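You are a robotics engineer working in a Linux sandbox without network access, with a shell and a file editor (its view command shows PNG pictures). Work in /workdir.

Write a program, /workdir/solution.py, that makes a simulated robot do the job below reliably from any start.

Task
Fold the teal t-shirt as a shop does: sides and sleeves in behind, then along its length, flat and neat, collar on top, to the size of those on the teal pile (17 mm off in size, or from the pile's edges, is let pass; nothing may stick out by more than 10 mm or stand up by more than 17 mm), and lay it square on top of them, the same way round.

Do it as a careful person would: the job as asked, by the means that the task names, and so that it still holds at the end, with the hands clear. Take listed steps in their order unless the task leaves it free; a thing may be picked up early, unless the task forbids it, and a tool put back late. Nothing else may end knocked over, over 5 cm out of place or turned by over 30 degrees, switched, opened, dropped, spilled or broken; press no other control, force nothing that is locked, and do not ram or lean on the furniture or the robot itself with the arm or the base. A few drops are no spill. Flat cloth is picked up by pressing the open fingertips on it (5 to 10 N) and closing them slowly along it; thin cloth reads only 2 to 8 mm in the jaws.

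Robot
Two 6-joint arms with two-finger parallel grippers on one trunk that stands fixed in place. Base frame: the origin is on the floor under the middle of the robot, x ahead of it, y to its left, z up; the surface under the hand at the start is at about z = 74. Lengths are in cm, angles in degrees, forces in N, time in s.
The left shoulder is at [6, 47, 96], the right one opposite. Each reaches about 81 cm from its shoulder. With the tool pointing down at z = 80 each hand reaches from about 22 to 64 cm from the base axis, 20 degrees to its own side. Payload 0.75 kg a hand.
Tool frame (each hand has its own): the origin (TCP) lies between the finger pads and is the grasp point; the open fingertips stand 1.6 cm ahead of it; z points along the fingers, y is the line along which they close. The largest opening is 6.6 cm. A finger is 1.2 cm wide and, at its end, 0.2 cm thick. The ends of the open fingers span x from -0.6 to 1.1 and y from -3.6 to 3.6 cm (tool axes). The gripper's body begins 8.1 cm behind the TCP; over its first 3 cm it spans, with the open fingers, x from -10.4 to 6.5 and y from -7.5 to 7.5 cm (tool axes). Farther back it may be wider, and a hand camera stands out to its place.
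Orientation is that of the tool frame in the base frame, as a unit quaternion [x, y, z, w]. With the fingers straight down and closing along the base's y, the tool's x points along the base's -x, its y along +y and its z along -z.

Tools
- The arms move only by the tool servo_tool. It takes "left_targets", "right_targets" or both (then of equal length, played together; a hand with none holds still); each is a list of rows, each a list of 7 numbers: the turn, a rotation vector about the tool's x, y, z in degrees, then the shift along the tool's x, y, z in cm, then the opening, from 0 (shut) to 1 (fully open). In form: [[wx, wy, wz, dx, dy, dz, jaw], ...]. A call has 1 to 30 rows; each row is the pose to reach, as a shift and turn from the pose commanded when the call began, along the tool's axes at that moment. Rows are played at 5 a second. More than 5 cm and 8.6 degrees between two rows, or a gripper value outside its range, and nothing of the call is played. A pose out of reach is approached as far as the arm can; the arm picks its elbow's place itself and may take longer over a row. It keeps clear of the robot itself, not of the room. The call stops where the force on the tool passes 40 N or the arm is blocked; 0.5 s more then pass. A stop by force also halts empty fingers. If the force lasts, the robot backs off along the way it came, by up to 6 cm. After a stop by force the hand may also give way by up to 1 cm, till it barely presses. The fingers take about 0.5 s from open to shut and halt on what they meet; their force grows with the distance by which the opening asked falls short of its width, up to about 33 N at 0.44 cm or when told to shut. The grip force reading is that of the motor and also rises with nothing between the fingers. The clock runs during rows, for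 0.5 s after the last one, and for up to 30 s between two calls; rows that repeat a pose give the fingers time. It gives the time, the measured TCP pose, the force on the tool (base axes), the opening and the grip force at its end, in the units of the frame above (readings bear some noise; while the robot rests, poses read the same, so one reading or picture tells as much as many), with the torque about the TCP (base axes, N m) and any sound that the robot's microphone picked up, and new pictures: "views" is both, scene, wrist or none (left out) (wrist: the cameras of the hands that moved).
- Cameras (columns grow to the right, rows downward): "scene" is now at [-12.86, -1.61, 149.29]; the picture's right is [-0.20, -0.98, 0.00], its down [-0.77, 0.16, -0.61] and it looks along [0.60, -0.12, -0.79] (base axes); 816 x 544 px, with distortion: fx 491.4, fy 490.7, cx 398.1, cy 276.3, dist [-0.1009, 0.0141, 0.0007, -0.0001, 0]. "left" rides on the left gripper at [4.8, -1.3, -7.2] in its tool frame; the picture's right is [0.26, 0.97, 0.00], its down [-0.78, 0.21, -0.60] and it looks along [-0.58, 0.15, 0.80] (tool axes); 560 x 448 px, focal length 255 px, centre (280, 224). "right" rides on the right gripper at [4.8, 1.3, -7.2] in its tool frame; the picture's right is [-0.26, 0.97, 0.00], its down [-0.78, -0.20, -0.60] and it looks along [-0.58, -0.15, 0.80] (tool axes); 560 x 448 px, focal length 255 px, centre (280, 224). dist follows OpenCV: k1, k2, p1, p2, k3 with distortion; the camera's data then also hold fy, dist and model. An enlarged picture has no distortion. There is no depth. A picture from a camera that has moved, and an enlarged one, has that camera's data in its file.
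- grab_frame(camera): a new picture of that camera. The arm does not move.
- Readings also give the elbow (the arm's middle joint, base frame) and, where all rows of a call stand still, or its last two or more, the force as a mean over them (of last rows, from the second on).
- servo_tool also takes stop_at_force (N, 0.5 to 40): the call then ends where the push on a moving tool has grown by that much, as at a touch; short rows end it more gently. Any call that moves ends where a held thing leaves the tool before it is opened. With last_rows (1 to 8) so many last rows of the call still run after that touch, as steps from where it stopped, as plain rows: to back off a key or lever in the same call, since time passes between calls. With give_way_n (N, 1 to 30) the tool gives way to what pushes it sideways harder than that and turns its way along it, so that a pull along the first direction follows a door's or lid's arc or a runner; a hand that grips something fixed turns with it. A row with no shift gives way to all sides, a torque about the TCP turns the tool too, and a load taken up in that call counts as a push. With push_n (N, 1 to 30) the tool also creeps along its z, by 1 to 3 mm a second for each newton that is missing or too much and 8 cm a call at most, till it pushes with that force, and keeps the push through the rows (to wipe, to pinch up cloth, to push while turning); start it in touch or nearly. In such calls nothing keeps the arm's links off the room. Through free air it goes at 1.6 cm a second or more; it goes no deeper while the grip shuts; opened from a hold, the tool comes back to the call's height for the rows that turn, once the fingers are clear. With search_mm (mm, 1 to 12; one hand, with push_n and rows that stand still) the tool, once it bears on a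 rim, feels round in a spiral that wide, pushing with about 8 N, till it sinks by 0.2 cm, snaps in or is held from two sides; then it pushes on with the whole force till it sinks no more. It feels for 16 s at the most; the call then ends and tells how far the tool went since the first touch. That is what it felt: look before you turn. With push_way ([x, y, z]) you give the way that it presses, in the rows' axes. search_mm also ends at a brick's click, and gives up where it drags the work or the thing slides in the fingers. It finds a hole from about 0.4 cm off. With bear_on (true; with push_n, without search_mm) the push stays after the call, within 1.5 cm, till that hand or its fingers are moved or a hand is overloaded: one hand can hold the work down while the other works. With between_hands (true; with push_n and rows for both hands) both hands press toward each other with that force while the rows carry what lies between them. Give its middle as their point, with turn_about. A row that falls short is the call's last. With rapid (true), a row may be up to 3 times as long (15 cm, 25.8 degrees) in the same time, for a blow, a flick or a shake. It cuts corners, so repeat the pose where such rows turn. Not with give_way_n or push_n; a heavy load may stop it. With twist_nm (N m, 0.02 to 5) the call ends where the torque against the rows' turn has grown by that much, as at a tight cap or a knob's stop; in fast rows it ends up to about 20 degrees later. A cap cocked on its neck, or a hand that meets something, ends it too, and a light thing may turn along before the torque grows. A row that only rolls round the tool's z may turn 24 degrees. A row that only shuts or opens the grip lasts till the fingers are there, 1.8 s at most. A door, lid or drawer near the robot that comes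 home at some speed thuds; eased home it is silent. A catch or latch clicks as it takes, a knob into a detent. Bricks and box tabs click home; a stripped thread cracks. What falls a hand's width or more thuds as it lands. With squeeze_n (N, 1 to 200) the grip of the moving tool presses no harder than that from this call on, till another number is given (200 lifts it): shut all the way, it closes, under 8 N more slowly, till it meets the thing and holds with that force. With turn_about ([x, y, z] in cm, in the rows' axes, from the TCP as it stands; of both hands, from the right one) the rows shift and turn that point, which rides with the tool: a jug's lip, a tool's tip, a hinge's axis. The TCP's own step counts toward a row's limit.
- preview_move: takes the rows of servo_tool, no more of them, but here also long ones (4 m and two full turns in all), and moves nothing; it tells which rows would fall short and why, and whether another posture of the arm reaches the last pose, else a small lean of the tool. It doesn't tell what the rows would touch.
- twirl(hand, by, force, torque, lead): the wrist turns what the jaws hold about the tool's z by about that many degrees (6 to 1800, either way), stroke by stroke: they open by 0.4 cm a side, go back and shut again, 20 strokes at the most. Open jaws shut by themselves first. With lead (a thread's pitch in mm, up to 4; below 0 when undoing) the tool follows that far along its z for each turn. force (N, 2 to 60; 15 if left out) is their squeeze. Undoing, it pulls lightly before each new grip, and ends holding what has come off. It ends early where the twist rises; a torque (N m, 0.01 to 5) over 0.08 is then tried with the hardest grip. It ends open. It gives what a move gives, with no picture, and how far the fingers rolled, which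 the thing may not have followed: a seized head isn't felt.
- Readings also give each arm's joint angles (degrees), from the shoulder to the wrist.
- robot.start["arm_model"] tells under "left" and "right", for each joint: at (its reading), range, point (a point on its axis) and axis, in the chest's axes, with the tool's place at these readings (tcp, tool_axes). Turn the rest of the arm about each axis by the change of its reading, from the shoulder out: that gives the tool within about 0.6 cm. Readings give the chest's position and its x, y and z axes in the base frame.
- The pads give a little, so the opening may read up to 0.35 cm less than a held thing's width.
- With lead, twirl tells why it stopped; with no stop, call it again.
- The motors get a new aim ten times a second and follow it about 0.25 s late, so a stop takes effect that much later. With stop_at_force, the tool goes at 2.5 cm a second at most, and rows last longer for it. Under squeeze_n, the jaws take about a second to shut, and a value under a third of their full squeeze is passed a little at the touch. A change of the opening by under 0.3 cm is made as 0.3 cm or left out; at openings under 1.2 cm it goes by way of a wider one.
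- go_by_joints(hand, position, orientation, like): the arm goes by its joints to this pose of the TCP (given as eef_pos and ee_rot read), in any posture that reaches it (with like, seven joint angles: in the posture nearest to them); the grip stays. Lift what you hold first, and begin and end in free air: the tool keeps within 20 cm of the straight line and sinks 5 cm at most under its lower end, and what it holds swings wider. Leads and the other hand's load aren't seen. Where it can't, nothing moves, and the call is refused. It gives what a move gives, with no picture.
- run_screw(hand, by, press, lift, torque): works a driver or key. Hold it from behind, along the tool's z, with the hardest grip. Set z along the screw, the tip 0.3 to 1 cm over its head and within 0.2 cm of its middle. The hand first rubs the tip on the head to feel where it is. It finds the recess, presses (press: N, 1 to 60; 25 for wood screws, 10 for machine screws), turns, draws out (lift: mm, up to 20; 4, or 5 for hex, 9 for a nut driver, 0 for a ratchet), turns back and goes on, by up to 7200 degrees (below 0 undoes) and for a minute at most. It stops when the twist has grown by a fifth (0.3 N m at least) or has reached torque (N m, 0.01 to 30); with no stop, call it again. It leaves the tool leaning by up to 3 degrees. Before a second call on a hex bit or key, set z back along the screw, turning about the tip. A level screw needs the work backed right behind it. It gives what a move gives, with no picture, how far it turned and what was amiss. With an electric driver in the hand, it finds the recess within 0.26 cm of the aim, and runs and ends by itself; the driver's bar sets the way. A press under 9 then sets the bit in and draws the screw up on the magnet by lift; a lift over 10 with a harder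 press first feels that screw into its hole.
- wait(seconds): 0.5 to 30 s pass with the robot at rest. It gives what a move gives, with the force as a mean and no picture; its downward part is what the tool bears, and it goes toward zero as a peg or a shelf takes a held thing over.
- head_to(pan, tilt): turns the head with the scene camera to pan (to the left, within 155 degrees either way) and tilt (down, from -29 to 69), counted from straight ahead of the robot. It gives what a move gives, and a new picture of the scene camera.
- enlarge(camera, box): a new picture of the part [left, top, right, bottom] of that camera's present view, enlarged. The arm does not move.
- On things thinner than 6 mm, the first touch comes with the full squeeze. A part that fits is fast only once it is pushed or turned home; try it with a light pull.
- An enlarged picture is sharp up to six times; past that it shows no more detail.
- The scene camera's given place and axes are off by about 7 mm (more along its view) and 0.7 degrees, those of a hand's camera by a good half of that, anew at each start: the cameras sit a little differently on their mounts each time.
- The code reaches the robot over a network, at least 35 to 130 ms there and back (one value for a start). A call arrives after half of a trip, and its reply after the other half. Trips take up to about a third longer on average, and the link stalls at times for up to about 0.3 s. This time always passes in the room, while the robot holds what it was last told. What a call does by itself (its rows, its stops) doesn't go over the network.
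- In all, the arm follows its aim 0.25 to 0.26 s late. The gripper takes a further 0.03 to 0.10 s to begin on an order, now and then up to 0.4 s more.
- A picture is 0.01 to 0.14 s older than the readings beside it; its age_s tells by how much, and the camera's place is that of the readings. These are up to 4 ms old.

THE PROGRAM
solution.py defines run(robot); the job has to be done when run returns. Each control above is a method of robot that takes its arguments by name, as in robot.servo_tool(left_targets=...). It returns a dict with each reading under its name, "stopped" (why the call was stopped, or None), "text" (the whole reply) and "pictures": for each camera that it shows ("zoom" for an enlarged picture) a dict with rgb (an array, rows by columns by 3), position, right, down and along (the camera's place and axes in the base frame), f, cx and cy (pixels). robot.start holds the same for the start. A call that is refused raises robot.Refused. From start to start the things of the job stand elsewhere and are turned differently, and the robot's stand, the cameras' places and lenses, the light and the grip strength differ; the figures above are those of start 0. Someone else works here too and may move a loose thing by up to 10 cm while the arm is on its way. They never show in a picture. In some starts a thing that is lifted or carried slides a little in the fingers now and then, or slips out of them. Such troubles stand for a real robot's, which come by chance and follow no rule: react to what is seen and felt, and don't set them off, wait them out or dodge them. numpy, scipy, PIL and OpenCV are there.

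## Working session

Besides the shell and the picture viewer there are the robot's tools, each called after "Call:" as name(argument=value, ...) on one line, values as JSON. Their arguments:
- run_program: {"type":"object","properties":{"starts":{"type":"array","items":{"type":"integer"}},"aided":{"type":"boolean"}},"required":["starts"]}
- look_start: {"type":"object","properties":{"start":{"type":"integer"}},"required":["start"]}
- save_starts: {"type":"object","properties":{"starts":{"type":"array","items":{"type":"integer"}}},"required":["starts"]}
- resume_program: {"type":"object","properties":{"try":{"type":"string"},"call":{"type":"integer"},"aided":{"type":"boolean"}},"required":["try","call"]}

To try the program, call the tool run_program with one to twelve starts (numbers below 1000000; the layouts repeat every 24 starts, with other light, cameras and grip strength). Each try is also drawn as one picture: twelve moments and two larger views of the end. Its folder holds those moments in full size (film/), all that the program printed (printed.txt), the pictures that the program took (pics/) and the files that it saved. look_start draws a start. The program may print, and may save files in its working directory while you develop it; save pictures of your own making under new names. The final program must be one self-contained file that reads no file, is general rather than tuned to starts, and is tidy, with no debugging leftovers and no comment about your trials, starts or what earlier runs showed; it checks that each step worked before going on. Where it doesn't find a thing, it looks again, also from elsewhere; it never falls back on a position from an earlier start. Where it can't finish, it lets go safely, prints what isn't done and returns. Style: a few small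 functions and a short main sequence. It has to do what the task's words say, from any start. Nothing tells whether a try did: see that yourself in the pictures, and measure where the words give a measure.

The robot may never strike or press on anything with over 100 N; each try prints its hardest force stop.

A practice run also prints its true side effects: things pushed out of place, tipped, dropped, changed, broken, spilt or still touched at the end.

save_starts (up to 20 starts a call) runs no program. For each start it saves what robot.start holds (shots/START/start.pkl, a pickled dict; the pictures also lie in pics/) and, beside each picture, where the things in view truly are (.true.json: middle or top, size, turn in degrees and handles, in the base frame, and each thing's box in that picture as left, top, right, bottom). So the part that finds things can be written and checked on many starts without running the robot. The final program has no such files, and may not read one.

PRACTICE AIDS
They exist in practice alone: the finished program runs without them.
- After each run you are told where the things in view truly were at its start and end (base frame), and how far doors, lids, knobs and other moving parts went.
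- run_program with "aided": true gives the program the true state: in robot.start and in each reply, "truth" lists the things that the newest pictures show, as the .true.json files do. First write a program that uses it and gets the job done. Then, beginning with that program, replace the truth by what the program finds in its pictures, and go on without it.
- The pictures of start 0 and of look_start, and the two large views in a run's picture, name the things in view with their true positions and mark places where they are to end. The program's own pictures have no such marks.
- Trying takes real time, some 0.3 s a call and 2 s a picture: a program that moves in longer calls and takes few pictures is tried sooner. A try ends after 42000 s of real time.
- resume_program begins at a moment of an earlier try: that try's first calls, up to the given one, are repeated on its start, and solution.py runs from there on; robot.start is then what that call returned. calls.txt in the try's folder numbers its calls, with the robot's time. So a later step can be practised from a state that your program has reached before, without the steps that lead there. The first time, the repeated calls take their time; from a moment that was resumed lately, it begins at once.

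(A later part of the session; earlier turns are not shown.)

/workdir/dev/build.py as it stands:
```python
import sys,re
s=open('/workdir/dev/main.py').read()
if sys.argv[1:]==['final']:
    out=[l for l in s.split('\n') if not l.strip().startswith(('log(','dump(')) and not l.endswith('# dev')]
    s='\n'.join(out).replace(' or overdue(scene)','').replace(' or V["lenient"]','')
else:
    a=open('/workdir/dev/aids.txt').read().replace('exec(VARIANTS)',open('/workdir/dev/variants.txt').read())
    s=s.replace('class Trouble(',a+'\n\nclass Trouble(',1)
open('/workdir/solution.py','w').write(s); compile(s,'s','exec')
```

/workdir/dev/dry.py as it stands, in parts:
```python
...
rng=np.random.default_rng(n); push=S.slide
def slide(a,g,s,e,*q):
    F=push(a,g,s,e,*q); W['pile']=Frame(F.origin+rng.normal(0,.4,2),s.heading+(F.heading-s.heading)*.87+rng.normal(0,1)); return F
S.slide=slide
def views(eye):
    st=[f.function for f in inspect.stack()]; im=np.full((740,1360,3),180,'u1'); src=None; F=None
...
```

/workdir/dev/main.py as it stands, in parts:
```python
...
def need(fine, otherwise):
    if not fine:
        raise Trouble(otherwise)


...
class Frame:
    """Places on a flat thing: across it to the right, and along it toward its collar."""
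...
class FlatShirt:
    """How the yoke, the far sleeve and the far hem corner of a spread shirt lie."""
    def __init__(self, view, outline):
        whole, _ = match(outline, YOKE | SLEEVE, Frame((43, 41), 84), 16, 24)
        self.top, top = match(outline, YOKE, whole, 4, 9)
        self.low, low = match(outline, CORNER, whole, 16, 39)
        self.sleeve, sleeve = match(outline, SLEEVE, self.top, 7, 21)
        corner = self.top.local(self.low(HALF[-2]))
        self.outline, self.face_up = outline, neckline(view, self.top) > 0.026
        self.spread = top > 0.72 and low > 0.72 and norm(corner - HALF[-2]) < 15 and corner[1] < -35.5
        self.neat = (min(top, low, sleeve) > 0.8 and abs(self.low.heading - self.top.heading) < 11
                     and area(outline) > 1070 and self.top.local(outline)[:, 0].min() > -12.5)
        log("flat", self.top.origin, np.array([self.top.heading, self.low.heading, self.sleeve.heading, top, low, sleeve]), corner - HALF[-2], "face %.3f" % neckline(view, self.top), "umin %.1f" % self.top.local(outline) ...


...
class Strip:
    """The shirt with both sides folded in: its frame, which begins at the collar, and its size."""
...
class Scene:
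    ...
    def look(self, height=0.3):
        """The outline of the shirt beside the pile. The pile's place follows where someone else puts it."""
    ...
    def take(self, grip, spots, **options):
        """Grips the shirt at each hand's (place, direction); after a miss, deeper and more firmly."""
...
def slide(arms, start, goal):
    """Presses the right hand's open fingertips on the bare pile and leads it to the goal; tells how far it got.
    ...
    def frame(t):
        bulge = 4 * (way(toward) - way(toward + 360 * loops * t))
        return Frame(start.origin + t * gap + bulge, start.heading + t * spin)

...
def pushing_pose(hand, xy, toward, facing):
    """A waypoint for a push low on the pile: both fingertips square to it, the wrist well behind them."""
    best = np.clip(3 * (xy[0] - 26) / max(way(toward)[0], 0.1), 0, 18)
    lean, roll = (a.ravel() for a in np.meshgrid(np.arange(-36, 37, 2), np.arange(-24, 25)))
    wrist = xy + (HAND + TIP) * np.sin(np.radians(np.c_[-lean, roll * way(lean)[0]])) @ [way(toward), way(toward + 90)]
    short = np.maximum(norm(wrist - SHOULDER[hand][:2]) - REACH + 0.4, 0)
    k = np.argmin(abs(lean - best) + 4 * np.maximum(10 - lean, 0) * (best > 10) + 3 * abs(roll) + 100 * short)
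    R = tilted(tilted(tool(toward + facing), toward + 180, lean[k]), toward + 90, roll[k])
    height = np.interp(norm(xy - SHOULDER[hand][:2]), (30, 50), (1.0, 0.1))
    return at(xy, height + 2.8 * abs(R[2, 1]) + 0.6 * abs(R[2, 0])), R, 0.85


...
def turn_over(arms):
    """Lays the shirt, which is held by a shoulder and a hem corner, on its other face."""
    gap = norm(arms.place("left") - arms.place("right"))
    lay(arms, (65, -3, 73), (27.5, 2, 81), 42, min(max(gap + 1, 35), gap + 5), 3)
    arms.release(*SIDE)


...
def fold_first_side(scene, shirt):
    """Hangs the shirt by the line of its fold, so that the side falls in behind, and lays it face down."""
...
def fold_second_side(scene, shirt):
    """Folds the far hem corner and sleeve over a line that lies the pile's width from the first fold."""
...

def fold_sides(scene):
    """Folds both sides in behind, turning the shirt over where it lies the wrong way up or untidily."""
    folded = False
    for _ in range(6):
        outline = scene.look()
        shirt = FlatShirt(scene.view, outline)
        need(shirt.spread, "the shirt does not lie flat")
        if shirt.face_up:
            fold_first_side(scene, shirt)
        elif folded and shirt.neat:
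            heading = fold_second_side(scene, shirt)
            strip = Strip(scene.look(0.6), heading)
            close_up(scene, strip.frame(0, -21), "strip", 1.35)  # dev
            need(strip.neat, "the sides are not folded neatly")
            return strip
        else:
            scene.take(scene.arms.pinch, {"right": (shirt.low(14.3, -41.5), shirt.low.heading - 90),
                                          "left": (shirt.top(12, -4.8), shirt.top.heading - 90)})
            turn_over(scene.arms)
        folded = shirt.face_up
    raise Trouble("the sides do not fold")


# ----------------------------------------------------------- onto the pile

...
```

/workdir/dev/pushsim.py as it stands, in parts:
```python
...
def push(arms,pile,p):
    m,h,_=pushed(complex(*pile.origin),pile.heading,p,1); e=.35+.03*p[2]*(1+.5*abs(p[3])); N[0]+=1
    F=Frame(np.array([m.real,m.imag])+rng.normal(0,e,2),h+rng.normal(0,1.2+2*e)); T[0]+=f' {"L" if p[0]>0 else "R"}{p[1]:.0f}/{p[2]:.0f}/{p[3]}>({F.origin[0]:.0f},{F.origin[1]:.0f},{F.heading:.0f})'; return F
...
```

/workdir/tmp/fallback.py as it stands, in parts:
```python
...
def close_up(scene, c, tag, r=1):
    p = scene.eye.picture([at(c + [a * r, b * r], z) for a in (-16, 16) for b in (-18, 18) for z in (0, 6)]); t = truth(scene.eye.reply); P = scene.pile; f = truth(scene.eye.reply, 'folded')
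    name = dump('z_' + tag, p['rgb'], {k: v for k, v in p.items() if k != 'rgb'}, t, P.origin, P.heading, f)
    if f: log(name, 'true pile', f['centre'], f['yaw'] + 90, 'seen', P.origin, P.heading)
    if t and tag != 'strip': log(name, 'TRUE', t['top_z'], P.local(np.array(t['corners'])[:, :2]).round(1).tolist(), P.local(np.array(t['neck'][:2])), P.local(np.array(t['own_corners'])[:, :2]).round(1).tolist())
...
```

```bash
cd /workdir; python3 - <<'EOF'
s=open('dev/main.py').read()
def rep(a,b):
    global s
    assert s.count(a)==1,(s.count(a),a)
    s=s.replace(a,b)
a=s.index('def fold_sides(scene)'); b=s.index('# ----------------------------------------------------------- onto the pile')
s=s[:a]+'''def flat_shirt(scene):
    outline = scene.look()
    shirt = FlatShirt(scene.view, outline)
    need(shirt.spread, "the shirt does not lie flat")
    return shirt


def fold_sides(scene):
    """Folds both sides and sleeves in behind, having first turned the shirt face up where it is not."""
    shirt = flat_shirt(scene)
    if not shirt.face_up:
        scene.take(scene.arms.pinch, {"right": (shirt.low(14.3, -41.5), shirt.low.heading - 90),
                                      "left": (shirt.top(12, -4.8), shirt.top.heading - 90)})
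        turn_over(scene.arms)
        shirt = flat_shirt(scene)
        need(shirt.face_up, "the front of the shirt does not show")
    fold_first_side(scene, shirt)
    shirt = flat_shirt(scene)
    need(shirt.neat and not shirt.face_up, "the first side is not folded neatly")
    heading = fold_second_side(scene, shirt)
    strip = Strip(scene.look(0.6), heading)
    close_up(scene, strip.frame(0, -21), "strip", 1.35)  # dev
    need(strip.neat, "the second side is not folded neatly")
    return strip


'''+s[b:]
rep('abs(self.low.heading - self.top.heading) < 11','abs(self.low.heading - self.top.heading) < 6.5')
open('dev/main.py','w').write(s)
d=open('dev/dry.py').read()
d=d.replace('''def slide(a,g,s,e,*q):
    F=push(a,g,s,e,*q);''','''def slide(a,s,e):
    F=push(a,s,e);''')
d=d.replace("S.slide=slide\n","""S.slide=slide; pp=S.push_pile
def push2(a,p,q):
    F=pp(a,p,q); W['pile']=Frame(F.origin+rng.normal(0,.6,2),F.heading+rng.normal(0,2)); return F
S.push_pile=push2
""")
open('dev/dry.py','w').write(d)
EOF
echo "V = dict(real=7000)" > dev/variants.txt; python3 dev/build.py; python3 dev/dry.py 0 yoke; grep -h TROUBLE runs/031_start*/log.txt
```

```text
The shirt lies folded on the pile.
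[6|198] yoke [  0.49 -36.6 ] -0.21690979184901948 1.0
[6|198] depth {'left': np.float64(7.0), 'right': np.float64(6.25)}
  t=201.4 | l [46.7 20.4  8.5] lean1 o4.80 | r [28.4 21.1  9.2] lean40 o4.80 
  t=202.5 | l [46.7 20.4  2.3] lean1 o4.80 | r [28.4 21.1  3. ] lean40 o4.80 
  t=203.4 | l [46.7 20.4  0.1] lean1 o4.80 | r [28.4 21.1  0.3] lean40 o4.80 !!right PLATE 2.1
  t=204.7 | l [44.2 20.3  0.1] lean1 o0.30 | r [31.7 20.5  0.3] lean42 o0.30 
  t=205.6 | l [44.3 20.4  3.2] lean1 o0.30 | r [30.8 20.7  3.2] lean42 o0.30 
[6|206] held at {'left': array([ 6.74, -7.  ]), 'right': array([-6.74, -6.25])}
  t=212.1 | l [ 47.5 -14.6   6.6] lean47 o0.30 | r [ 30.9 -15.3   6.6] lean41 o0.30 !!left PILE 1.1
  t=212.8 | l [ 47.5 -14.6   6.6] lean47 o0.30 | r [ 30.9 -15.3   6.6] lean41 o0.30 !!left PILE 1.1
  t=214.5 | l [ 50.1 -14.5  13.6] lean54 o2.97 | r [ 28.3 -15.4  13.6] lean41 o2.97 !!left PILE 0.4
  t=217.2 | l [24. 64. 38.] lean0 o6.60 | r [ 24. -64.  38.] lean0 o6.60 
[6|217] strip [41.64 43.8 ] [84.82 44.35 19.27  0.42] True [9.  9.5 9.7 9.9 9.8 9.8 9.9 9.9 9.8 9.7 9.5 9.2 9.1 9.1] [ 8.8 10.7  9.9  9.3  9.5  9.6  9.6  9.5  9.4  9.5  9
[6|217] look check_result area 496 top_z None
  t=220.1 | r [31.7 -0.3 13.4] lean0 o2.64 
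  t=221.2 | r [31.7 -0.3  7.2] lean0 o2.64 
  t=222.1 | r [31.7 -0.3  4.8] lean0 o2.64 
  t=223.0 | r [31.7 -0.3 10.8] lean0 o2.64 
  t=224.3 | r [45.7  0.1 13.4] lean15 o2.64 
  t=225.4 | r [45.7  0.1  7.2] lean14 o2.64 
  t=226.3 | r [45.7  0.1  4.5] lean14 o2.64 
  t=227.2 | r [45.7  0.1 10.5] lean14 o2.64 
  t=229.9 | r [ 24. -64.  38.] lean0 o6.60 
[7|230] strip [41.64 43.8 ] [84.82 44.35 19.27  0.42] True [9.  9.5 9.7 9.9 9.8 9.8 9.9 9.9 9.8 9.7 9.5 9.2 9.1 9.1] [ 8.8 10.7  9.9  9.3  9.5  9.6  9.6  9.5  9.4  9.5  9
[7|230] look check_result area 496 top_z None
  t=232.2 | r [ 37.  -11.6  32. ] lean6 o6.60 
  t=234.5 | r [ 24. -64.  38.] lean0 o6.60 
[7|235] strip [41.64 43.8 ] [84.82 44.35 19.27  0.42] True [9.  9.5 9.7 9.9 9.8 9.8 9.9 9.9 9.8 9.7 9.5 9.2 9.1 9.1] [ 8.8 10.7  9.9  9.3  9.5  9.6  9.6  9.5  9.4  9.5  9
[7|235] pile [38.61 -9.58] -88.3 off 9.23 [-1.   0.  22.   2.2]
  t=237.4 | r [33.5  5.7 10.3] lean5 o5.61 
  t=238.9 | r [33.6  3.7  0.2] lean3 o5.61 
  t=242.6 | r [ 36.1 -25.3   0.9] lean18 o5.61 
  t=243.3 | r [ 34.2 -23.7   0.9] lean18 o5.61 
  t=246.8 | r [ 24. -64.  38.] lean0 o6.60 
[8|247] expect [ 48.22 -29.37] -39.9
[8|247] strip [41.64 43.8 ] [84.82 44.35 19.27  0.42] True [9.  9.5 9.7 9.9 9.8 9.8 9.9 9.9 9.8 9.7 9.5 9.2 9.1 9.1] [ 8.8 10.7  9.9  9.3  9.5  9.6  9.6  9.5  9.4  9.5  9
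[8|247] pile [ 49.01 -28.54] -41.0 off 3.48 [ -1.  270.   18.    2.2]
  t=249.1 | r [ 54.4 -15.3  10.1] lean0 o5.61 
  t=250.6 | r [ 53.1 -16.8   0.2] lean6 o5.61 
  t=253.3 | r [ 38.1 -35.2   1. ] lean18 o5.61 
  t=254.0 | r [ 38.2 -32.7   1. ] lean18 o5.61 
  t=256.7 | r [ 24. -64.  38.] lean0 o6.60 
[8|257] expect [ 42.51 -45.32] -1.4
[8|257] strip [41.64 43.8 ] [84.82 44.35 19.27  0.42] True [9.  9.5 9.7 9.9 9.8 9.8 9.9 9.9 9.8 9.7 9.5 9.2 9.1 9.1] [ 8.8 10.7  9.9  9.3  9.5  9.6  9.6  9.5  9.4  9.5  9
[9|257] pile [ 41.6  -45.76] -1.2 off 3.77 [-1.  90.  10.   1.1]
  t=258.2 | r [ 43.6 -59.3  10.8] lean18 o5.61 
  t=259.7 | r [ 43.7 -57.3   0.8] lean18 o5.61 
  t=261.4 | r [ 44.8 -45.3   0.8] lean18 o5.61 
  t=262.1 | r [ 45.3 -47.7   0.8] lean18 o5.61 
  t=263.8 | r [ 24. -64.  38.] lean0 o6.60 
[9|264] expect [ 40.85 -35.79] 9.8
[9|264] strip [41.64 43.8 ] [84.82 44.35 19.27  0.42] True [9.  9.5 9.7 9.9 9.8 9.8 9.9 9.9 9.8 9.7 9.5 9.2 9.1 9.1] [ 8.8 10.7  9.9  9.3  9.5  9.6  9.6  9.5  9.4  9.5  9
[9|264] pile [ 39.43 -36.02] 7.3 off 0.94 None
  t=265.5 | r [ 36.6 -37.   32. ] lean8 o6.60 
  t=267.2 | r [ 24. -64.  38.] lean0 o6.60 

[3587|161] TROUBLE the shirt does not lie flat
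[5094|204] TROUBLE the shirt does not lie flat
[2642|139] TROUBLE the shirt does not open
[8677|335] TROUBLE the shirt does not lie flat
[4695|207] TROUBLE the shirt does not lie flat
[2981|134] TROUBLE the shirt does not lie flat
[4542|169] TROUBLE the shirt does not open
```

```bash
cd /workdir; sed -i 's/abs(lean - best) + 4 \* np.maximum(10 - lean, 0) \* (best > 10) + 3/abs(lean - best) + 12 * np.maximum(min(best, 10) - lean, 0) + 3/' dev/main.py; python3 dev/build.py; python3 dev/dry.py 1 "look check_result" | tail -32 | grep -v strip; python3 dev/pushsim.py 5; cp dev/main.py dev/main_034.py
```

```text
  t=217.8 | r [31.2  0.2  4.8] lean0 o2.64 
  t=218.7 | r [31.2  0.2 10.8] lean0 o2.64 
  t=220.0 | r [45.2  0.7 13.4] lean16 o2.64 
  t=221.1 | r [45.2  0.7  7.2] lean14 o2.64 
  t=222.0 | r [45.2  0.7  4.5] lean14 o2.64 
  t=222.9 | r [45.2  0.7 10.5] lean14 o2.64 
  t=225.6 | r [ 24. -64.  38.] lean0 o6.60 
[8|226] look check_result area 494 top_z None
  t=227.9 | r [ 36.6 -11.1  32. ] lean6 o6.60 
  t=230.2 | r [ 24. -64.  38.] lean0 o6.60 
[9|230] pile [38.16 -9.01] -88.3 off 6.37 [ 1.   0.  15.   1.1]
  t=232.9 | l [35.4  6.3 10.3] lean18 o5.61 
  t=234.4 | l [35.4  4.3  0.3] lean18 o5.61 
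  t=237.1 | l [ 34.8 -13.2   0.3] lean24 o5.61 
  t=237.8 | l [ 34.1 -10.8   0.3] lean18 o5.61 
  t=240.9 | l [24. 64. 38.] lean0 o6.60 
[9|241] expect [ 40.76 -23.78] -71.8
[9|241] pile [ 40.47 -23.66] -71.1 off 6.17 [-1.  90.  15.   2.2]
  t=242.6 | r [ 29.2 -32.4  11.1] lean10 o5.61 
  t=244.1 | r [ 31.1 -31.8   1.2] lean16 o5.61 
  t=246.8 | r [ 50.2 -25.7   0.3] lean18 o5.61 
  t=247.5 | r [ 48.6 -27.7   0.4] lean18 o5.61 
  t=249.8 | r [ 24. -64.  38.] lean0 o6.60 
[9|250] expect [ 52.69 -14.96] -38.1
[10|250] pile [ 52.92 -14.87] -37.0 off 0.80 None
  t=251.9 | r [ 50.4 -16.6  32. ] lean12 o6.60 
  t=254.0 | r [ 24. -64.  38.] lean0 o6.60 

11 (39.5, -34.3, 26) R180/15/1.1>(35,6,-70) L0/22/1.1>(48,-14,-50) R180/8/1.1>(43,-9,-43) L270/12/2.7>(35,-17,-7) R90/4/2.2>(35,-13,5) R270/22/2.2>(41,-33,52) R0/4/-2.2>(45,-30,42) R180/6/-1.1>(40,-33,41) off 1.7 15
15 (54.7, -14.6, -28) L0/15/1.1>(43,-26,-72) R90/15/2.7>(56,-20,-37) R90/2/2.7>(58,-18,-32) FAIL off 4.6 -4
mean 3.6666666666666665 max 8 bad 1 s/plan 0.6065498969771645
```

Call:
run_program(starts=[96,97,98,99,100,101,102,103,104,105,106,107], aided=true)

```text
start 96: the program ran to its end; ended at 372 s after 202 calls; force stops 0; side effects: none; picture: runs/034_start96/film.png
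truly, at the start (base frame, cm): teal t-shirt middle [38.5, -2.7, 76.2], its own corners (two of the hem, then the upper outer ends) [[32.9, -3.0, 74.3], [39.1, -2.3, 74.2], [39.3, -9.7, 74.1], [38.6, 9.6, 74.1]], the middle of its top edge [44.0, -1.2, 74.2], 22% lying open; folded teal t-shirt middle [39.9, -35.2, 77.1], turned -103.0 degrees; folded teal t-shirt middle [40.9, -35.3, 75.0], turned -106.0 degrees
truly, at the end (base frame, cm): teal t-shirt middle [31.4, 20.2, 75.1], its own corners (two of the hem, then the upper outer ends) [[28.8, -3.6, 74.9], [22.5, 15.2, 75.2], [34.6, 46.9, 76.1], [27.6, -0.5, 75.3]], the middle of its top edge [22.6, 24.7, 74.2], 40% lying open; brown carton right bottom flap middle [22.8, 85.0, 74.5], turned to -0.0 degrees (shut 90.0, open 0.0)
truly, parts that move: brown carton right bottom flap turns from 90 (shut) to 0 (open) degrees: -0 at the start, -0 to -0 on the way, -0 at the end; brown carton right wall turns from 90 (shut) to 0 (open) degrees: 2 at the start, 2 to 2 on the way, 2 at the end; brown carton back bottom flap turns from 90 (shut) to 0 (open) degrees: 0 at the start, 0 to 0 on the way, 0 at the end; brown carton back top flap turns from 90 (shut) to 0 (open) degrees: 0 at the start, 0 to 0 on the way, 0 at the end; brown carton back wall turns from 90 (shut) to 0 (open) degrees: 178 at the start, 178 to 178 on the way, 178 at the end
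The shirt is not folded onto the pile: the shirt does not open.

start 97: the program ran to its end; ended at 563 s after 313 calls; force stops 0; side effects: none; picture: runs/034_start97/film.png
truly, at the start (base frame, cm): teal t-shirt middle [40.1, -4.4, 76.2], its own corners (two of the hem, then the upper outer ends) [[34.5, -4.5, 74.3], [40.7, -4.0, 74.2], [40.6, -11.4, 74.1], [40.6, 7.9, 74.2]], the middle of its top edge [45.7, -3.0, 74.2], 22% lying open; folded teal t-shirt middle [39.6, -25.2, 77.1], turned -83.0 degrees; folded teal t-shirt middle [40.8, -24.3, 75.0], turned -86.0 degrees
truly, at the end (base frame, cm): teal t-shirt middle [40.6, -26.5, 79.5], its own corners (two of the hem, then the upper outer ends) [[48.2, -21.1, 79.3], [49.5, -28.1, 78.6], [38.4, -29.1, 78.9], [36.2, -24.4, 78.7]], the middle of its top edge [53.3, -23.8, 77.9], 31% lying open
truly, parts that move: brown carton right wall turns from 90 (shut) to 0 (open) degrees: 2 at the start, 2 to 2 on the way, 2 at the end; brown carton right bottom flap turns from 90 (shut) to 0 (open) degrees: -0 at the start, -0 to -0 on the way, -0 at the end
The shirt lies folded on the pile.

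start 98: the program ran to its end; ended at 454 s after 262 calls; force stops 0; side effects: none; picture: runs/034_start98/film.png
truly, at the start (base frame, cm): teal t-shirt middle [42.7, 12.5, 76.2], its own corners (two of the hem, then the upper outer ends) [[37.2, 12.4, 74.3], [43.4, 12.9, 74.2], [43.3, 5.5, 74.1], [43.3, 24.8, 74.2]], the middle of its top edge [48.4, 13.8, 74.2], 22% lying open; folded teal t-shirt middle [39.5, -22.3, 77.1], turned -96.0 degrees; folded teal t-shirt middle [40.5, -22.6, 75.0], turned -99.0 degrees
truly, at the end (base frame, cm): teal t-shirt middle [39.8, -21.1, 79.4], its own corners (two of the hem, then the upper outer ends) [[50.3, -14.6, 79.2], [47.9, -24.6, 79.5], [36.8, -21.4, 78.6], [39.5, -16.8, 79.3]], the middle of its top edge [51.7, -22.5, 78.3], 31% lying open
The shirt lies folded on the pile.

start 99: the program ran to its end; ended at 394 s after 216 calls; force stops 0; side effects: none; picture: runs/034_start99/film.png
truly, at the start (base frame, cm): teal t-shirt middle [47.7, -2.3, 76.2], its own corners (two of the hem, then the upper outer ends) [[43.9, -6.3, 74.3], [47.9, -1.6, 74.2], [53.1, -6.8, 74.1], [39.4, 6.7, 74.1]], the middle of its top edge [50.7, 2.7, 74.2], 22% lying open; folded teal t-shirt middle [48.8, -43.0, 77.1], turned -111.0 degrees; folded teal t-shirt middle [49.7, -42.6, 75.0], turned -114.0 degrees
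truly, at the end (base frame, cm): teal t-shirt middle [39.4, 17.7, 75.0], its own corners (two of the hem, then the upper outer ends) [[45.7, 8.6, 74.9], [30.1, -1.2, 76.3], [55.0, 7.4, 74.4], [33.1, 40.4, 76.0]], the middle of its top edge [50.4, 32.3, 74.2], 55% lying open; brown carton right bottom flap middle [27.8, 85.0, 74.5], turned to -0.0 degrees (shut 90.0, open 0.0)
truly, parts that move: brown carton right bottom flap turns from 90 (shut) to 0 (open) degrees: -0 at the start, -0 to -0 on the way, -0 at the end; brown carton back bottom flap turns from 90 (shut) to 0 (open) degrees: 0 at the start, 0 to 0 on the way, 0 at the end; brown carton right wall turns from 90 (shut) to 0 (open) degrees: 2 at the start, 2 to 2 on the way, 2 at the end; brown carton back top flap turns from 90 (shut) to 0 (open) degrees: 0 at the start, 0 to 0 on the way, 0 at the end; brown carton back wall turns from 90 (shut) to 0 (open) degrees: 178 at the start, 178 to 178 on the way, 178 at the end
The shirt is not folded onto the pile: the shirt does not open.

start 100: the program ran to its end; ended at 325 s after 202 calls; force stops 0; side effects: none; picture: runs/034_start100/film.png
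truly, at the start (base frame, cm): teal t-shirt middle [42.5, -2.5, 76.2], its own corners (two of the hem, then the upper outer ends) [[37.7, -5.3, 74.3], [42.8, -1.9, 74.2], [46.4, -8.3, 74.1], [36.9, 8.5, 74.1]], the middle of its top edge [46.7, 1.5, 74.2], 22% lying open; folded teal t-shirt middle [46.4, -31.4, 77.1], turned -89.0 degrees; folded teal t-shirt middle [47.4, -31.0, 75.0], turned -91.0 degrees
truly, at the end (base frame, cm): teal t-shirt middle [44.8, -30.6, 79.4], its own corners (two of the hem, then the upper outer ends) [[53.8, -26.3, 79.1], [52.8, -33.7, 78.8], [42.7, -30.2, 78.6], [39.9, -27.9, 79.1]], the middle of its top edge [57.4, -28.2, 78.6], 30% lying open
truly, parts that move: brown carton right wall turns from 90 (shut) to 0 (open) degrees: 2 at the start, 2 to 2 on the way, 2 at the end; brown carton right bottom flap turns from 90 (shut) to 0 (open) degrees: -0 at the start, -0 to -0 on the way, -0 at the end
The shirt lies folded on the pile.

start 101: the program ran to its end; ended at 387 s after 213 calls; force stops 0; side effects: none; picture: runs/034_start101/film.png
truly, at the start (base frame, cm): teal t-shirt middle [51.3, -0.4, 76.2], its own corners (two of the hem, then the upper outer ends) [[46.6, -3.4, 74.3], [51.6, 0.2, 74.2], [55.4, -6.1, 74.1], [45.4, 10.4, 74.2]], the middle of its top edge [55.4, 3.7, 74.2], 22% lying open; folded teal t-shirt middle [41.8, -29.6, 77.1], turned -113.0 degrees; folded teal t-shirt middle [42.7, -29.1, 75.0], turned -116.0 degrees
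truly, at the end (base frame, cm): teal t-shirt middle [37.2, 18.7, 74.6], its own corners (two of the hem, then the upper outer ends) [[33.3, 46.2, 75.3], [52.9, 32.5, 74.2], [47.0, -0.6, 74.1], [49.2, 17.1, 74.7]], the middle of its top edge [29.6, 0.4, 76.5], 58% lying open; brown carton right bottom flap middle [27.8, 85.0, 74.5], turned to -0.0 degrees (shut 90.0, open 0.0)
truly, parts that move: brown carton right bottom flap turns from 90 (shut) to 0 (open) degrees: -0 at the start, -0 to -0 on the way, -0 at the end; brown carton right wall turns from 90 (shut) to 0 (open) degrees: 2 at the start, 2 to 2 on the way, 2 at the end; brown carton back top flap turns from 90 (shut) to 0 (open) degrees: 0 at the start, 0 to 0 on the way, 0 at the end; brown carton back wall turns from 90 (shut) to 0 (open) degrees: 178 at the start, 178 to 178 on the way, 178 at the end; brown carton back bottom flap turns from 90 (shut) to 0 (open) degrees: 0 at the start, 0 to 0 on the way, 0 at the end
The shirt is not folded onto the pile: the shirt does not open.

start 102: the program ran to its end; ended at 366 s after 225 calls; force stops 1, the hardest at 40 N; side effects: none; picture: runs/034_start102/film.png
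truly, at the start (base frame, cm): teal t-shirt middle [46.8, 10.2, 76.2], its own corners (two of the hem, then the upper outer ends) [[41.3, 9.3, 74.3], [47.3, 10.6, 74.2], [48.3, 3.3, 74.1], [45.7, 22.4, 74.2]], the middle of its top edge [52.2, 12.3, 74.2], 22% lying open; folded teal t-shirt middle [56.6, -19.8, 77.1], turned -76.0 degrees
truly, at the end (base frame, cm): teal t-shirt middle [53.5, -22.6, 79.5], its own corners (two of the hem, then the upper outer ends) [[58.2, -13.3, 79.1], [62.4, -24.9, 78.8], [51.7, -23.8, 78.7], [49.9, -18.7, 80.1]], the middle of its top edge [64.9, -16.4, 78.3], 31% lying open
The shirt lies folded on the pile.

start 103: the program ran to its end; ended at 343 s after 210 calls; force stops 0; side effects: none; picture: runs/034_start103/film.png
truly, at the start (base frame, cm): teal t-shirt middle [45.2, -9.4, 76.2], its own corners (two of the hem, then the upper outer ends) [[40.4, -12.3, 74.3], [45.5, -8.8, 74.2], [49.2, -15.2, 74.1], [39.5, 1.5, 74.1]], the middle of its top edge [49.3, -5.4, 74.2], 22% lying open; folded teal t-shirt middle [37.0, -35.1, 77.1], turned -87.0 degrees; folded teal t-shirt middle [38.0, -34.6, 75.0], turned -90.0 degrees
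truly, at the end (base frame, cm): teal t-shirt middle [36.8, -33.6, 79.5], its own corners (two of the hem, then the upper outer ends) [[47.4, -31.3, 79.7], [43.5, -37.7, 78.8], [33.1, -35.6, 78.7], [33.5, -29.4, 79.2]], the middle of its top edge [48.8, -35.9, 78.3], 30% lying open; brown carton right bottom flap middle [27.8, 85.0, 74.5], turned to -0.0 degrees (shut 90.0, open 0.0); brown carton back bottom flap middle [27.4, 88.0, 75.1], turned to 0.0 degrees (shut 90.0, open 0.0)
truly, parts that move: brown carton right bottom flap turns from 90 (shut) to 0 (open) degrees: -0 at the start, -0 to -0 on the way, -0 at the end; brown carton back bottom flap turns from 90 (shut) to 0 (open) degrees: 0 at the start, 0 to 0 on the way, 0 at the end; brown carton right wall turns from 90 (shut) to 0 (open) degrees: 2 at the start, 2 to 2 on the way, 2 at the end; brown carton back top flap turns from 90 (shut) to 0 (open) degrees: 0 at the start, 0 to 0 on the way, 0 at the end; brown carton back wall turns from 90 (shut) to 0 (open) degrees: 178 at the start, 178 to 178 on the way, 178 at the end
The shirt lies folded on the pile.

start 104: the program ran to its end; ended at 326 s after 194 calls; force stops 1, the hardest at 40 N; side effects: none; picture: runs/034_start104/film.png
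truly, at the start (base frame, cm): teal t-shirt middle [45.9, -3.7, 76.2], its own corners (two of the hem, then the upper outer ends) [[40.4, -4.2, 74.3], [46.5, -3.3, 74.2], [46.9, -10.7, 74.1], [45.7, 8.6, 74.1]], the middle of its top edge [51.4, -2.0, 74.2], 22% lying open; folded teal t-shirt middle [40.5, -30.1, 77.1], turned -108.0 degrees; folded teal t-shirt middle [41.4, -29.9, 75.0], turned -110.0 degrees
truly, at the end (base frame, cm): teal t-shirt middle [39.9, -28.4, 79.4], its own corners (two of the hem, then the upper outer ends) [[49.5, -28.3, 78.6], [45.0, -36.4, 78.9], [43.4, -28.2, 79.4], [39.2, -23.1, 79.4]], the middle of its top edge [51.2, -33.7, 78.3], 30% lying open; brown carton right bottom flap middle [27.8, 85.0, 74.5], turned to -0.0 degrees (shut 90.0, open 0.0); brown carton back bottom flap middle [27.4, 88.0, 75.1], turned to 0.0 degrees (shut 90.0, open 0.0)
truly, parts that move: brown carton right bottom flap turns from 90 (shut) to 0 (open) degrees: -0 at the start, -0 to -0 on the way, -0 at the end; brown carton right wall turns from 90 (shut) to 0 (open) degrees: 2 at the start, 2 to 2 on the way, 2 at the end; brown carton back bottom flap turns from 90 (shut) to 0 (open) degrees: 0 at the start, 0 to 0 on the way, 0 at the end; brown carton back top flap turns from 90 (shut) to 0 (open) degrees: 0 at the start, 0 to 0 on the way, 0 at the end; brown carton back wall turns from 90 (shut) to 0 (open) degrees: 178 at the start, 178 to 178 on the way, 178 at the end
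The shirt lies folded on the pile.

start 105: the program ran to its end; ended at 370 s after 229 calls; force stops 0; side effects: none; picture: runs/034_start105/film.png
truly, at the start (base frame, cm): teal t-shirt middle [56.1, 6.5, 76.2], its own corners (two of the hem, then the upper outer ends) [[51.3, 3.7, 74.3], [56.4, 7.1, 74.2], [60.0, 0.7, 74.1], [50.5, 17.5, 74.1]], the middle of its top edge [60.3, 10.5, 74.2], 22% lying open; folded teal t-shirt middle [43.0, -29.7, 77.1], turned -59.0 degrees; folded teal t-shirt middle [43.6, -29.2, 75.0], turned -62.0 degrees
truly, at the end (base frame, cm): teal t-shirt middle [41.5, -29.0, 79.5], its own corners (two of the hem, then the upper outer ends) [[48.4, -22.7, 79.3], [50.6, -30.9, 78.9], [40.0, -33.0, 78.7], [37.3, -26.8, 80.0]], the middle of its top edge [53.3, -24.0, 78.3], 31% lying open
The shirt lies folded on the pile.

start 106: the program ran to its end; ended at 374 s after 198 calls; force stops 0; side effects: none; picture: runs/034_start106/film.png
truly, at the start (base frame, cm): teal t-shirt middle [48.7, 13.7, 76.2], its own corners (two of the hem, then the upper outer ends) [[44.2, 10.4, 74.3], [49.0, 14.4, 74.2], [53.2, 8.3, 74.1], [42.0, 24.1, 74.2]], the middle of its top edge [52.5, 18.1, 74.2], 22% lying open; folded teal t-shirt middle [52.2, -20.1, 77.1], turned -104.0 degrees; folded teal t-shirt middle [53.1, -20.2, 75.0], turned -106.0 degrees
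truly, at the end (base frame, cm): teal t-shirt middle [42.4, 21.7, 74.6], its own corners (two of the hem, then the upper outer ends) [[52.8, -0.6, 74.2], [35.8, 0.0, 74.7], [44.6, 29.0, 75.0], [54.5, 31.1, 74.1]], the middle of its top edge [41.3, 41.3, 74.2], 68% lying open
The shirt is not folded onto the pile: the first side is not folded neatly.

start 107: the program ran to its end; ended at 363 s after 215 calls; force stops 0; side effects: none; picture: runs/034_start107/film.png
truly, at the start (base frame, cm): teal t-shirt middle [47.8, -7.7, 76.2], its own corners (two of the hem, then the upper outer ends) [[42.4, -9.2, 74.3], [48.3, -7.2, 74.2], [50.0, -14.4, 74.1], [45.4, 4.3, 74.1]], the middle of its top edge [52.9, -5.1, 74.2], 22% lying open; folded teal t-shirt middle [39.5, -34.3, 77.1], turned -64.0 degrees; folded teal t-shirt middle [40.2, -33.8, 75.0], turned -67.0 degrees
truly, at the end (base frame, cm): teal t-shirt middle [40.1, -33.3, 79.5], its own corners (two of the hem, then the upper outer ends) [[47.6, -28.3, 79.1], [48.2, -32.4, 78.8], [39.1, -35.8, 78.6], [35.8, -32.1, 79.4]], the middle of its top edge [51.9, -28.5, 78.2], 31% lying open; brown carton right bottom flap middle [27.8, 85.0, 74.5], turned to -0.0 degrees (shut 90.0, open 0.0)
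truly, parts that move: brown carton right bottom flap turns from 90 (shut) to 0 (open) degrees: -0 at the start, -0 to -0 on the way, -0 at the end; brown carton right wall turns from 90 (shut) to 0 (open) degrees: 2 at the start, 2 to 2 on the way, 2 at the end; brown carton back bottom flap turns from 90 (shut) to 0 (open) degrees: 0 at the start, 0 to 0 on the way, 0 at the end; brown carton back top flap turns from 90 (shut) to 0 (open) degrees: 0 at the start, 0 to 0 on the way, 0 at the end; brown carton back wall turns from 90 (shut) to 0 (open) degrees: 178 at the start, 178 to 178 on the way, 178 at the end
The shirt lies folded on the pile.
```

```bash
cd /workdir; for s in 96 97 98 99 100 101 102 103 104 105 106 107; do echo "== $s"; grep -h "TROUBLE\|diag\|\] flat\|MISS\|PILE MOVED\|\] strip" runs/034_start$s/log.txt | cut -c1-175; done
```

```text
== 96
[2442|118] diag [42.53 40.59] 43.86693775083707 0.7682926829268293
[3149|140] flat [30.76 36.68] [125.45 134.    99.92   0.55   0.5    0.8 ] [-6.79 23.33] face 0.010 umin -23.8 False False
[3149|140] TROUBLE the shirt does not lie flat
[4379|182] diag [40.41 37.9 ] 49.32736424630679 0.573170731707317
[4379|182] TROUBLE the shirt does not open
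[4958|207] TROUBLE the cloth is out of reach
[5968|247] diag [58.26 32.93] 27.43849367857189 0.6829268292682927
[5968|247] TROUBLE the shirt does not open
[6757|288] diag [51.66 47.91] 25.988425989569645 0.3170731707317073
[6757|288] TROUBLE the shirt does not open
[7543|335] diag [34.1  32.11] 38.606776196728454 0.6097560975609756
[7543|335] TROUBLE the shirt does not open
== 97
[1997|120] diag [49.99 36.81] 36.311035362495275 1.0
[2776|141] flat [43.71 40.61] [83.09 62.56 78.04  0.98  0.95  1.  ] [-10.08  -0.05] face 0.043 umin -14.0 True False
[3552|178] flat [41.21 42.19] [83.82 97.04 82.69  1.    1.    1.  ] [3.75 2.48] face 0.018 umin -8.5 True False
[3552|178] TROUBLE the first side is not folded neatly
[4859|219] diag [50.15 33.51] 36.98825914856602 0.8902439024390244
[5434|241] flat [43.37 38.43] [71.17 51.56 62.68  0.95  1.    1.  ] [-6.9   0.28] face 0.023 umin -9.9 True False
[5890|267] flat [43.9  41.95] [87.77 91.35 74.25  0.86  1.    0.97] [-2.15  1.91] face 0.022 umin -17.2 True False
[5890|267] TROUBLE the front of the shirt does not show
[6680|307] diag [51.24 36.06] 39.315998896754635 0.9878048780487805
[7080|332] flat [44.09 41.31] [81.01 70.28 71.41  0.98  1.    0.97] [-7.32  0.81] face 0.042 umin -12.1 True False
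[7539|371] flat [40.93 42.87] [88.37 93.68 87.2   0.98  1.    1.  ] [0.66 0.01] face 0.011 umin -9.8 True True
[7904|394] strip [37.88 43.17] [90.6  44.07 18.46  0.36] True [7.6 8.5 9.  9.4 9.4 9.4 9.4 9.5 9.5 9.6 9.6 9.1 8.8 8.6] [9.2 9.2 9.2 9.3 9.2 9.1 9.1 9.2 9.3 9.3 9.2 9.3 9.5 9.
[7980|408] strip [37.6  51.49] [90.03 44.12 18.43  0.37] True [7.6 8.5 9.1 9.3 9.4 9.4 9.5 9.4 9.5 9.5 9.6 9.2 8.8 8.8] [8.8 9.  9.1 9.1 9.2 9.1 9.2 9.3 9.4 9.3 9.2 9.2 9.3 9.
== 98
[2737|138] diag [37.27 41.52] 30.074518217457793 0.7926829268292683
[3338|160] flat [34.31 40.29] [104.5   88.41 119.92   0.71   0.95   0.97] [-11.87   4.62] face 0.006 umin -19.2 False False
[3338|160] TROUBLE the shirt does not lie flat
[4395|200] diag [49.3  35.19] 42.002609817028855 0.9634146341463414
[5088|226] flat [43.51 38.8 ] [77.41 56.95 76.42  0.98  1.    1.  ] [-10.02   1.55] face 0.050 umin -11.3 True False
[5890|263] flat [40.76 42.52] [88.35 85.82 83.68  0.95  1.    1.  ] [-1.71 -0.69] face 0.012 umin -8.8 True True
[6179|283] strip [40.88 42.84] [87.17 43.59 18.48  0.43] True [9.1 9.2 9.3 9.6 9.5 9.7 9.5 9.4 9.1 9.1 8.9 8.8 8.7 8.7] [8.8 9.6 9.6 9.6 9.3 9.2 9.  9.1 9.2 9.3 9.2 9.  8.7 8.
[6294|295] strip [37.96 51.36] [90.64 43.5  18.85  0.32] True [9.2 9.4 9.3 9.5 9.6 9.7 9.7 9.4 9.2 9.3 9.2 9.3 9.5 9.6] [8.9 9.5 9.6 9.6 9.3 9.4 9.3 9.3 9.5 9.6 9.5 9.4 9.2 9.
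== 99
[2211|131] diag [37.54 44.66] 55.76001350102848 0.4024390243902439
[2211|131] TROUBLE the shirt does not open
[3372|177] diag [57.62 33.52] 25.359323364167945 0.7439024390243902
[3372|177] TROUBLE the shirt does not open
[4428|222] diag [56.72 51.02] 22.34434631871792 0.24390243902439024
[4428|222] TROUBLE the shirt does not open
[5327|264] diag [45.84 36.7 ] 48.6959224397443 0.9878048780487805
[5789|285] flat [42.05 41.26] [87.9  84.39 89.66  0.98  1.    0.97] [-1.87  0.41] face 0.048 umin -15.4 True False
[6445|322] flat [40.85 42.62] [87.69 89.82 82.87  0.88  1.    1.  ] [-0.    0.43] face 0.010 umin -9.0 True False
[6445|322] TROUBLE the first side is not folded neatly
[7144|362] diag [54.58 34.15] 23.403452772597046 0.6829268292682927
[7144|362] TROUBLE the shirt does not open
== 100
[2614|117] diag [50.68 38.06] 41.187092211831676 0.9878048780487805
[3208|139] flat [44.32 41.34] [81.73 77.35 77.17  1.    1.    0.97] [-3.15 -0.35] face 0.043 umin -14.0 True False
[3848|172] flat [40.42 42.47] [90.2  90.49 90.26  1.    0.97  1.  ] [ 0.33 -0.24] face 0.014 umin -9.9 True True
[4164|191] strip [40.57 42.05] [87.23 43.11 18.14  0.39] True [7.6 8.3 8.9 9.3 9.  9.3 9.3 9.3 9.4 9.3 9.2 9.  8.9 8.5] [8.8 8.8 8.9 9.  8.9 9.  8.9 9.1 9.3 9.5 9.3 9.2 9.1 9.
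[4282|203] strip [37.72 50.83] [89.79 43.37 18.06  0.32] True [7.5 8.2 8.9 9.1 9.  9.2 9.3 9.3 9.3 9.3 9.1 9.  8.8 8.5] [8.8 8.9 8.9 8.9 8.9 8.9 8.9 9.  9.2 9.4 9.2 9.2 9.1 9.
== 101
[2314|120] diag [57.31 33.15] 23.66030908068581 0.7560975609756098
[2314|120] TROUBLE the shirt does not open
[3406|160] diag [54.43 39.16] 36.330565101117536 0.21951219512195122
[3406|160] TROUBLE the shirt does not open
[4438|205] diag [57.94 33.41] 26.83109689880367 0.7682926829268293
[4438|205] TROUBLE the shirt does not open
[5354|244] diag [50.13 44.9 ] 27.829886914327147 0.43902439024390244
[5354|244] TROUBLE the shirt does not open
[6447|290] diag [56.71 32.73] 27.15724810442799 0.7926829268292683
[6447|290] TROUBLE the shirt does not open
[6679|312] TROUBLE the cloth is out of reach
[7277|352] diag [42.37 39.97] 64.20385422489119 0.36585365853658536
[7277|352] TROUBLE the shirt does not open
== 102
[2376|134] diag [53.71 35.89] 36.546064397405154 0.9878048780487805
[3140|160] flat [44.95 41.85] [80.49 76.32 79.46  0.98  1.    1.  ] [-1.77  0.13] face 0.046 umin -12.9 True False
[3838|198] flat [41.36 42.51] [84.02 89.72 62.8   1.    0.97  0.93] [2.   1.45] face 0.007 umin -8.6 True True
[4177|218] strip [39.69 42.64] [84.98 43.02 18.49  0.36] True [8.4 9.  9.2 9.3 9.4 9.6 9.5 9.2 9.  9.2 9.3 9.3 8.9 8.5] [9.4 9.2 9.2 9.3 9.1 9.4 9.3 9.1 9.3 9.5 9.4 9.2 8.9 8.
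[4315|231] strip [37.6  51.03] [90.36 43.16 18.53  0.32] True [8.4 9.  9.1 9.2 9.3 9.6 9.6 9.3 9.1 9.2 9.4 9.4 9.1 8.7] [9.5 9.1 9.2 9.2 9.1 9.4 9.3 9.  9.3 9.5 9.6 9.4 9.1 9.
== 103
[2554|124] diag [51.58 37.57] 39.95696057654093 1.0
[3145|145] flat [45.1  41.66] [82.9  69.85 79.55  0.98  1.    1.  ] [-6.43 -0.13] face 0.036 umin -14.4 True False
[3932|182] flat [42.44 41.97] [85.84 83.65 82.51  0.98  1.    1.  ] [ 0.01 -1.24] face 0.008 umin -10.3 True True
[4212|201] strip [39.73 41.77] [85.96 44.5  18.81  0.38] True [8.3 9.1 9.4 9.5 9.6 9.6 9.6 9.5 9.6 9.8 9.6 9.  9.  9. ] [9.6 9.5 9.7 9.2 9.2 9.3 9.5 9.5 9.4 9.4 9.4 9.4 9.4 9.
[4326|213] strip [37.84 51.89] [90.03 44.43 18.81  0.32] True [8.4 9.1 9.5 9.5 9.4 9.5 9.5 9.5 9.6 9.7 9.6 9.  8.9 9. ] [9.6 9.6 9.5 9.3 9.3 9.3 9.4 9.4 9.4 9.4 9.4 9.3 9.4 9.
== 104
[2561|118] diag [49.7 36.6] 39.42435409765743 0.9878048780487805
[3298|144] flat [43.88 40.3 ] [84.68 84.71 83.63  0.98  0.97  1.  ] [-2.06  0.8 ] face 0.049 umin -13.5 True False
[4122|180] flat [40.83 42.06] [89.21 91.6  86.64  0.98  1.    0.97] [0.69 0.43] face 0.011 umin -9.8 True True
[4425|200] strip [39.2  41.85] [90.19 42.84 18.46  1.1 ] True [7.7 8.7 9.  9.2 9.4 9.4 9.4 9.4 9.3 9.3 9.3 9.4 9.2 8.5] [10.2  9.6  9.3  9.2  8.8  8.8  8.6  8.9  9.1  9.2  8.8
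[4590|213] strip [37.8  50.29] [91.14 43.03 18.44  0.99] True [7.7 8.7 8.9 9.  9.3 9.3 9.4 9.3 9.3 9.3 9.4 9.5 9.3 8.7] [10.   9.4  9.2  9.1  8.8  8.8  8.6  9.   9.2  9.3  9. 
== 105
[2295|120] diag [50.54 37.51] 41.20110366959334 1.0
[2998|141] flat [44.42 41.43] [82.73 70.91 77.2   1.    1.    1.  ] [-6.85  0.37] face 0.045 umin -13.5 True False
[3700|180] flat [41.92 42.24] [86.57 88.19 83.98  1.    0.97  1.  ] [ 0.29 -0.04] face 0.013 umin -10.2 True True
[3838|190] MISS ['left']
[4238|207] strip [40.59 42.06] [85.82 43.64 18.42  0.57] True [7.9 8.7 9.  9.1 9.3 9.6 9.6 9.7 9.7 9.5 9.1 8.8 8.7 8.2] [9.  9.1 9.3 9.2 9.2 9.2 9.2 9.3 9.3 9.1 8.9 9.1 9.3 9.
[4370|220] strip [37.67 51.33] [90.41 43.76 18.42  0.53] True [7.9 8.7 8.9 9.1 9.3 9.5 9.6 9.7 9.7 9.5 9.1 8.8 8.7 8.4] [9.  9.2 9.2 9.1 9.1 9.3 9.3 9.3 9.3 9.2 9.1 9.1 9.2 9.
== 106
[2228|113] diag [48.96 36.97] 42.57935364823286 0.9146341463414634
[3075|138] flat [44.73 41.11] [75.63 62.59 78.66  0.98  0.97  0.97] [-8.    4.01] face 0.016 umin -11.2 True False
[3468|161] flat [43.5  40.26] [85.94 72.58 85.34  0.98  0.97  1.  ] [-4.46 -0.36] face 0.010 umin -13.9 True False
[3468|161] TROUBLE the front of the shirt does not show
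[4488|202] diag [50.21 35.6 ] 37.749542495473904 0.8536585365853658
[4971|223] flat [43.97 39.14] [79.29 98.56 76.11  0.98  0.5   1.  ] [-13.47  10.47] face 0.015 umin -13.0 False False
[4971|223] TROUBLE the shirt does not lie flat
[5814|260] diag [49.44 37.75] 41.6314856883563 0.9878048780487805
[6237|281] flat [44.19 41.99] [83.57 68.11 79.95  0.98  1.    0.97] [-6.33  0.28] face 0.007 umin -14.8 True False
[6637|306] flat [44.66 41.94] [85.26 77.97 83.51  0.86  1.    1.  ] [-3.84 -0.12] face 0.055 umin -14.5 True False
[7157|343] flat [41.16 42.82] [84.96 89.41 98.12  1.    1.    0.97] [2.32 1.81] face 0.007 umin -9.3 True False
[7157|343] TROUBLE the first side is not folded neatly
== 107
[2755|146] diag [50.1  37.58] 39.994264386525074 1.0
[3332|168] flat [44.58 41.15] [82.99 66.55 76.98  0.98  0.97  1.  ] [-8.6   0.91] face 0.048 umin -13.9 True False
[3975|201] flat [42.14 41.85] [86.9  87.66 83.96  0.98  1.    0.97] [ 0.5  -0.48] face 0.008 umin -10.2 True True
[4375|226] strip [40.39 41.53] [86.46 43.72 18.43  0.33] True [8.2 8.8 9.2 9.5 9.4 9.5 9.5 9.4 9.1 9.1 9.3 9.4 8.7 8.4] [9.4 9.4 9.5 9.4 9.2 9.1 8.9 9.1 9.1 9.2 9.2 9.3 9.3 9.
[4525|238] strip [37.54 51.61] [90.2  43.94 18.28  0.3 ] True [8.3 8.7 9.1 9.3 9.3 9.4 9.4 9.3 9.1 9.  9.2 9.2 8.7 8.2] [9.2 9.3 9.4 9.3 9.1 9.1 9.  9.  9.  9.  9.1 9.2 9.1 9.
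```

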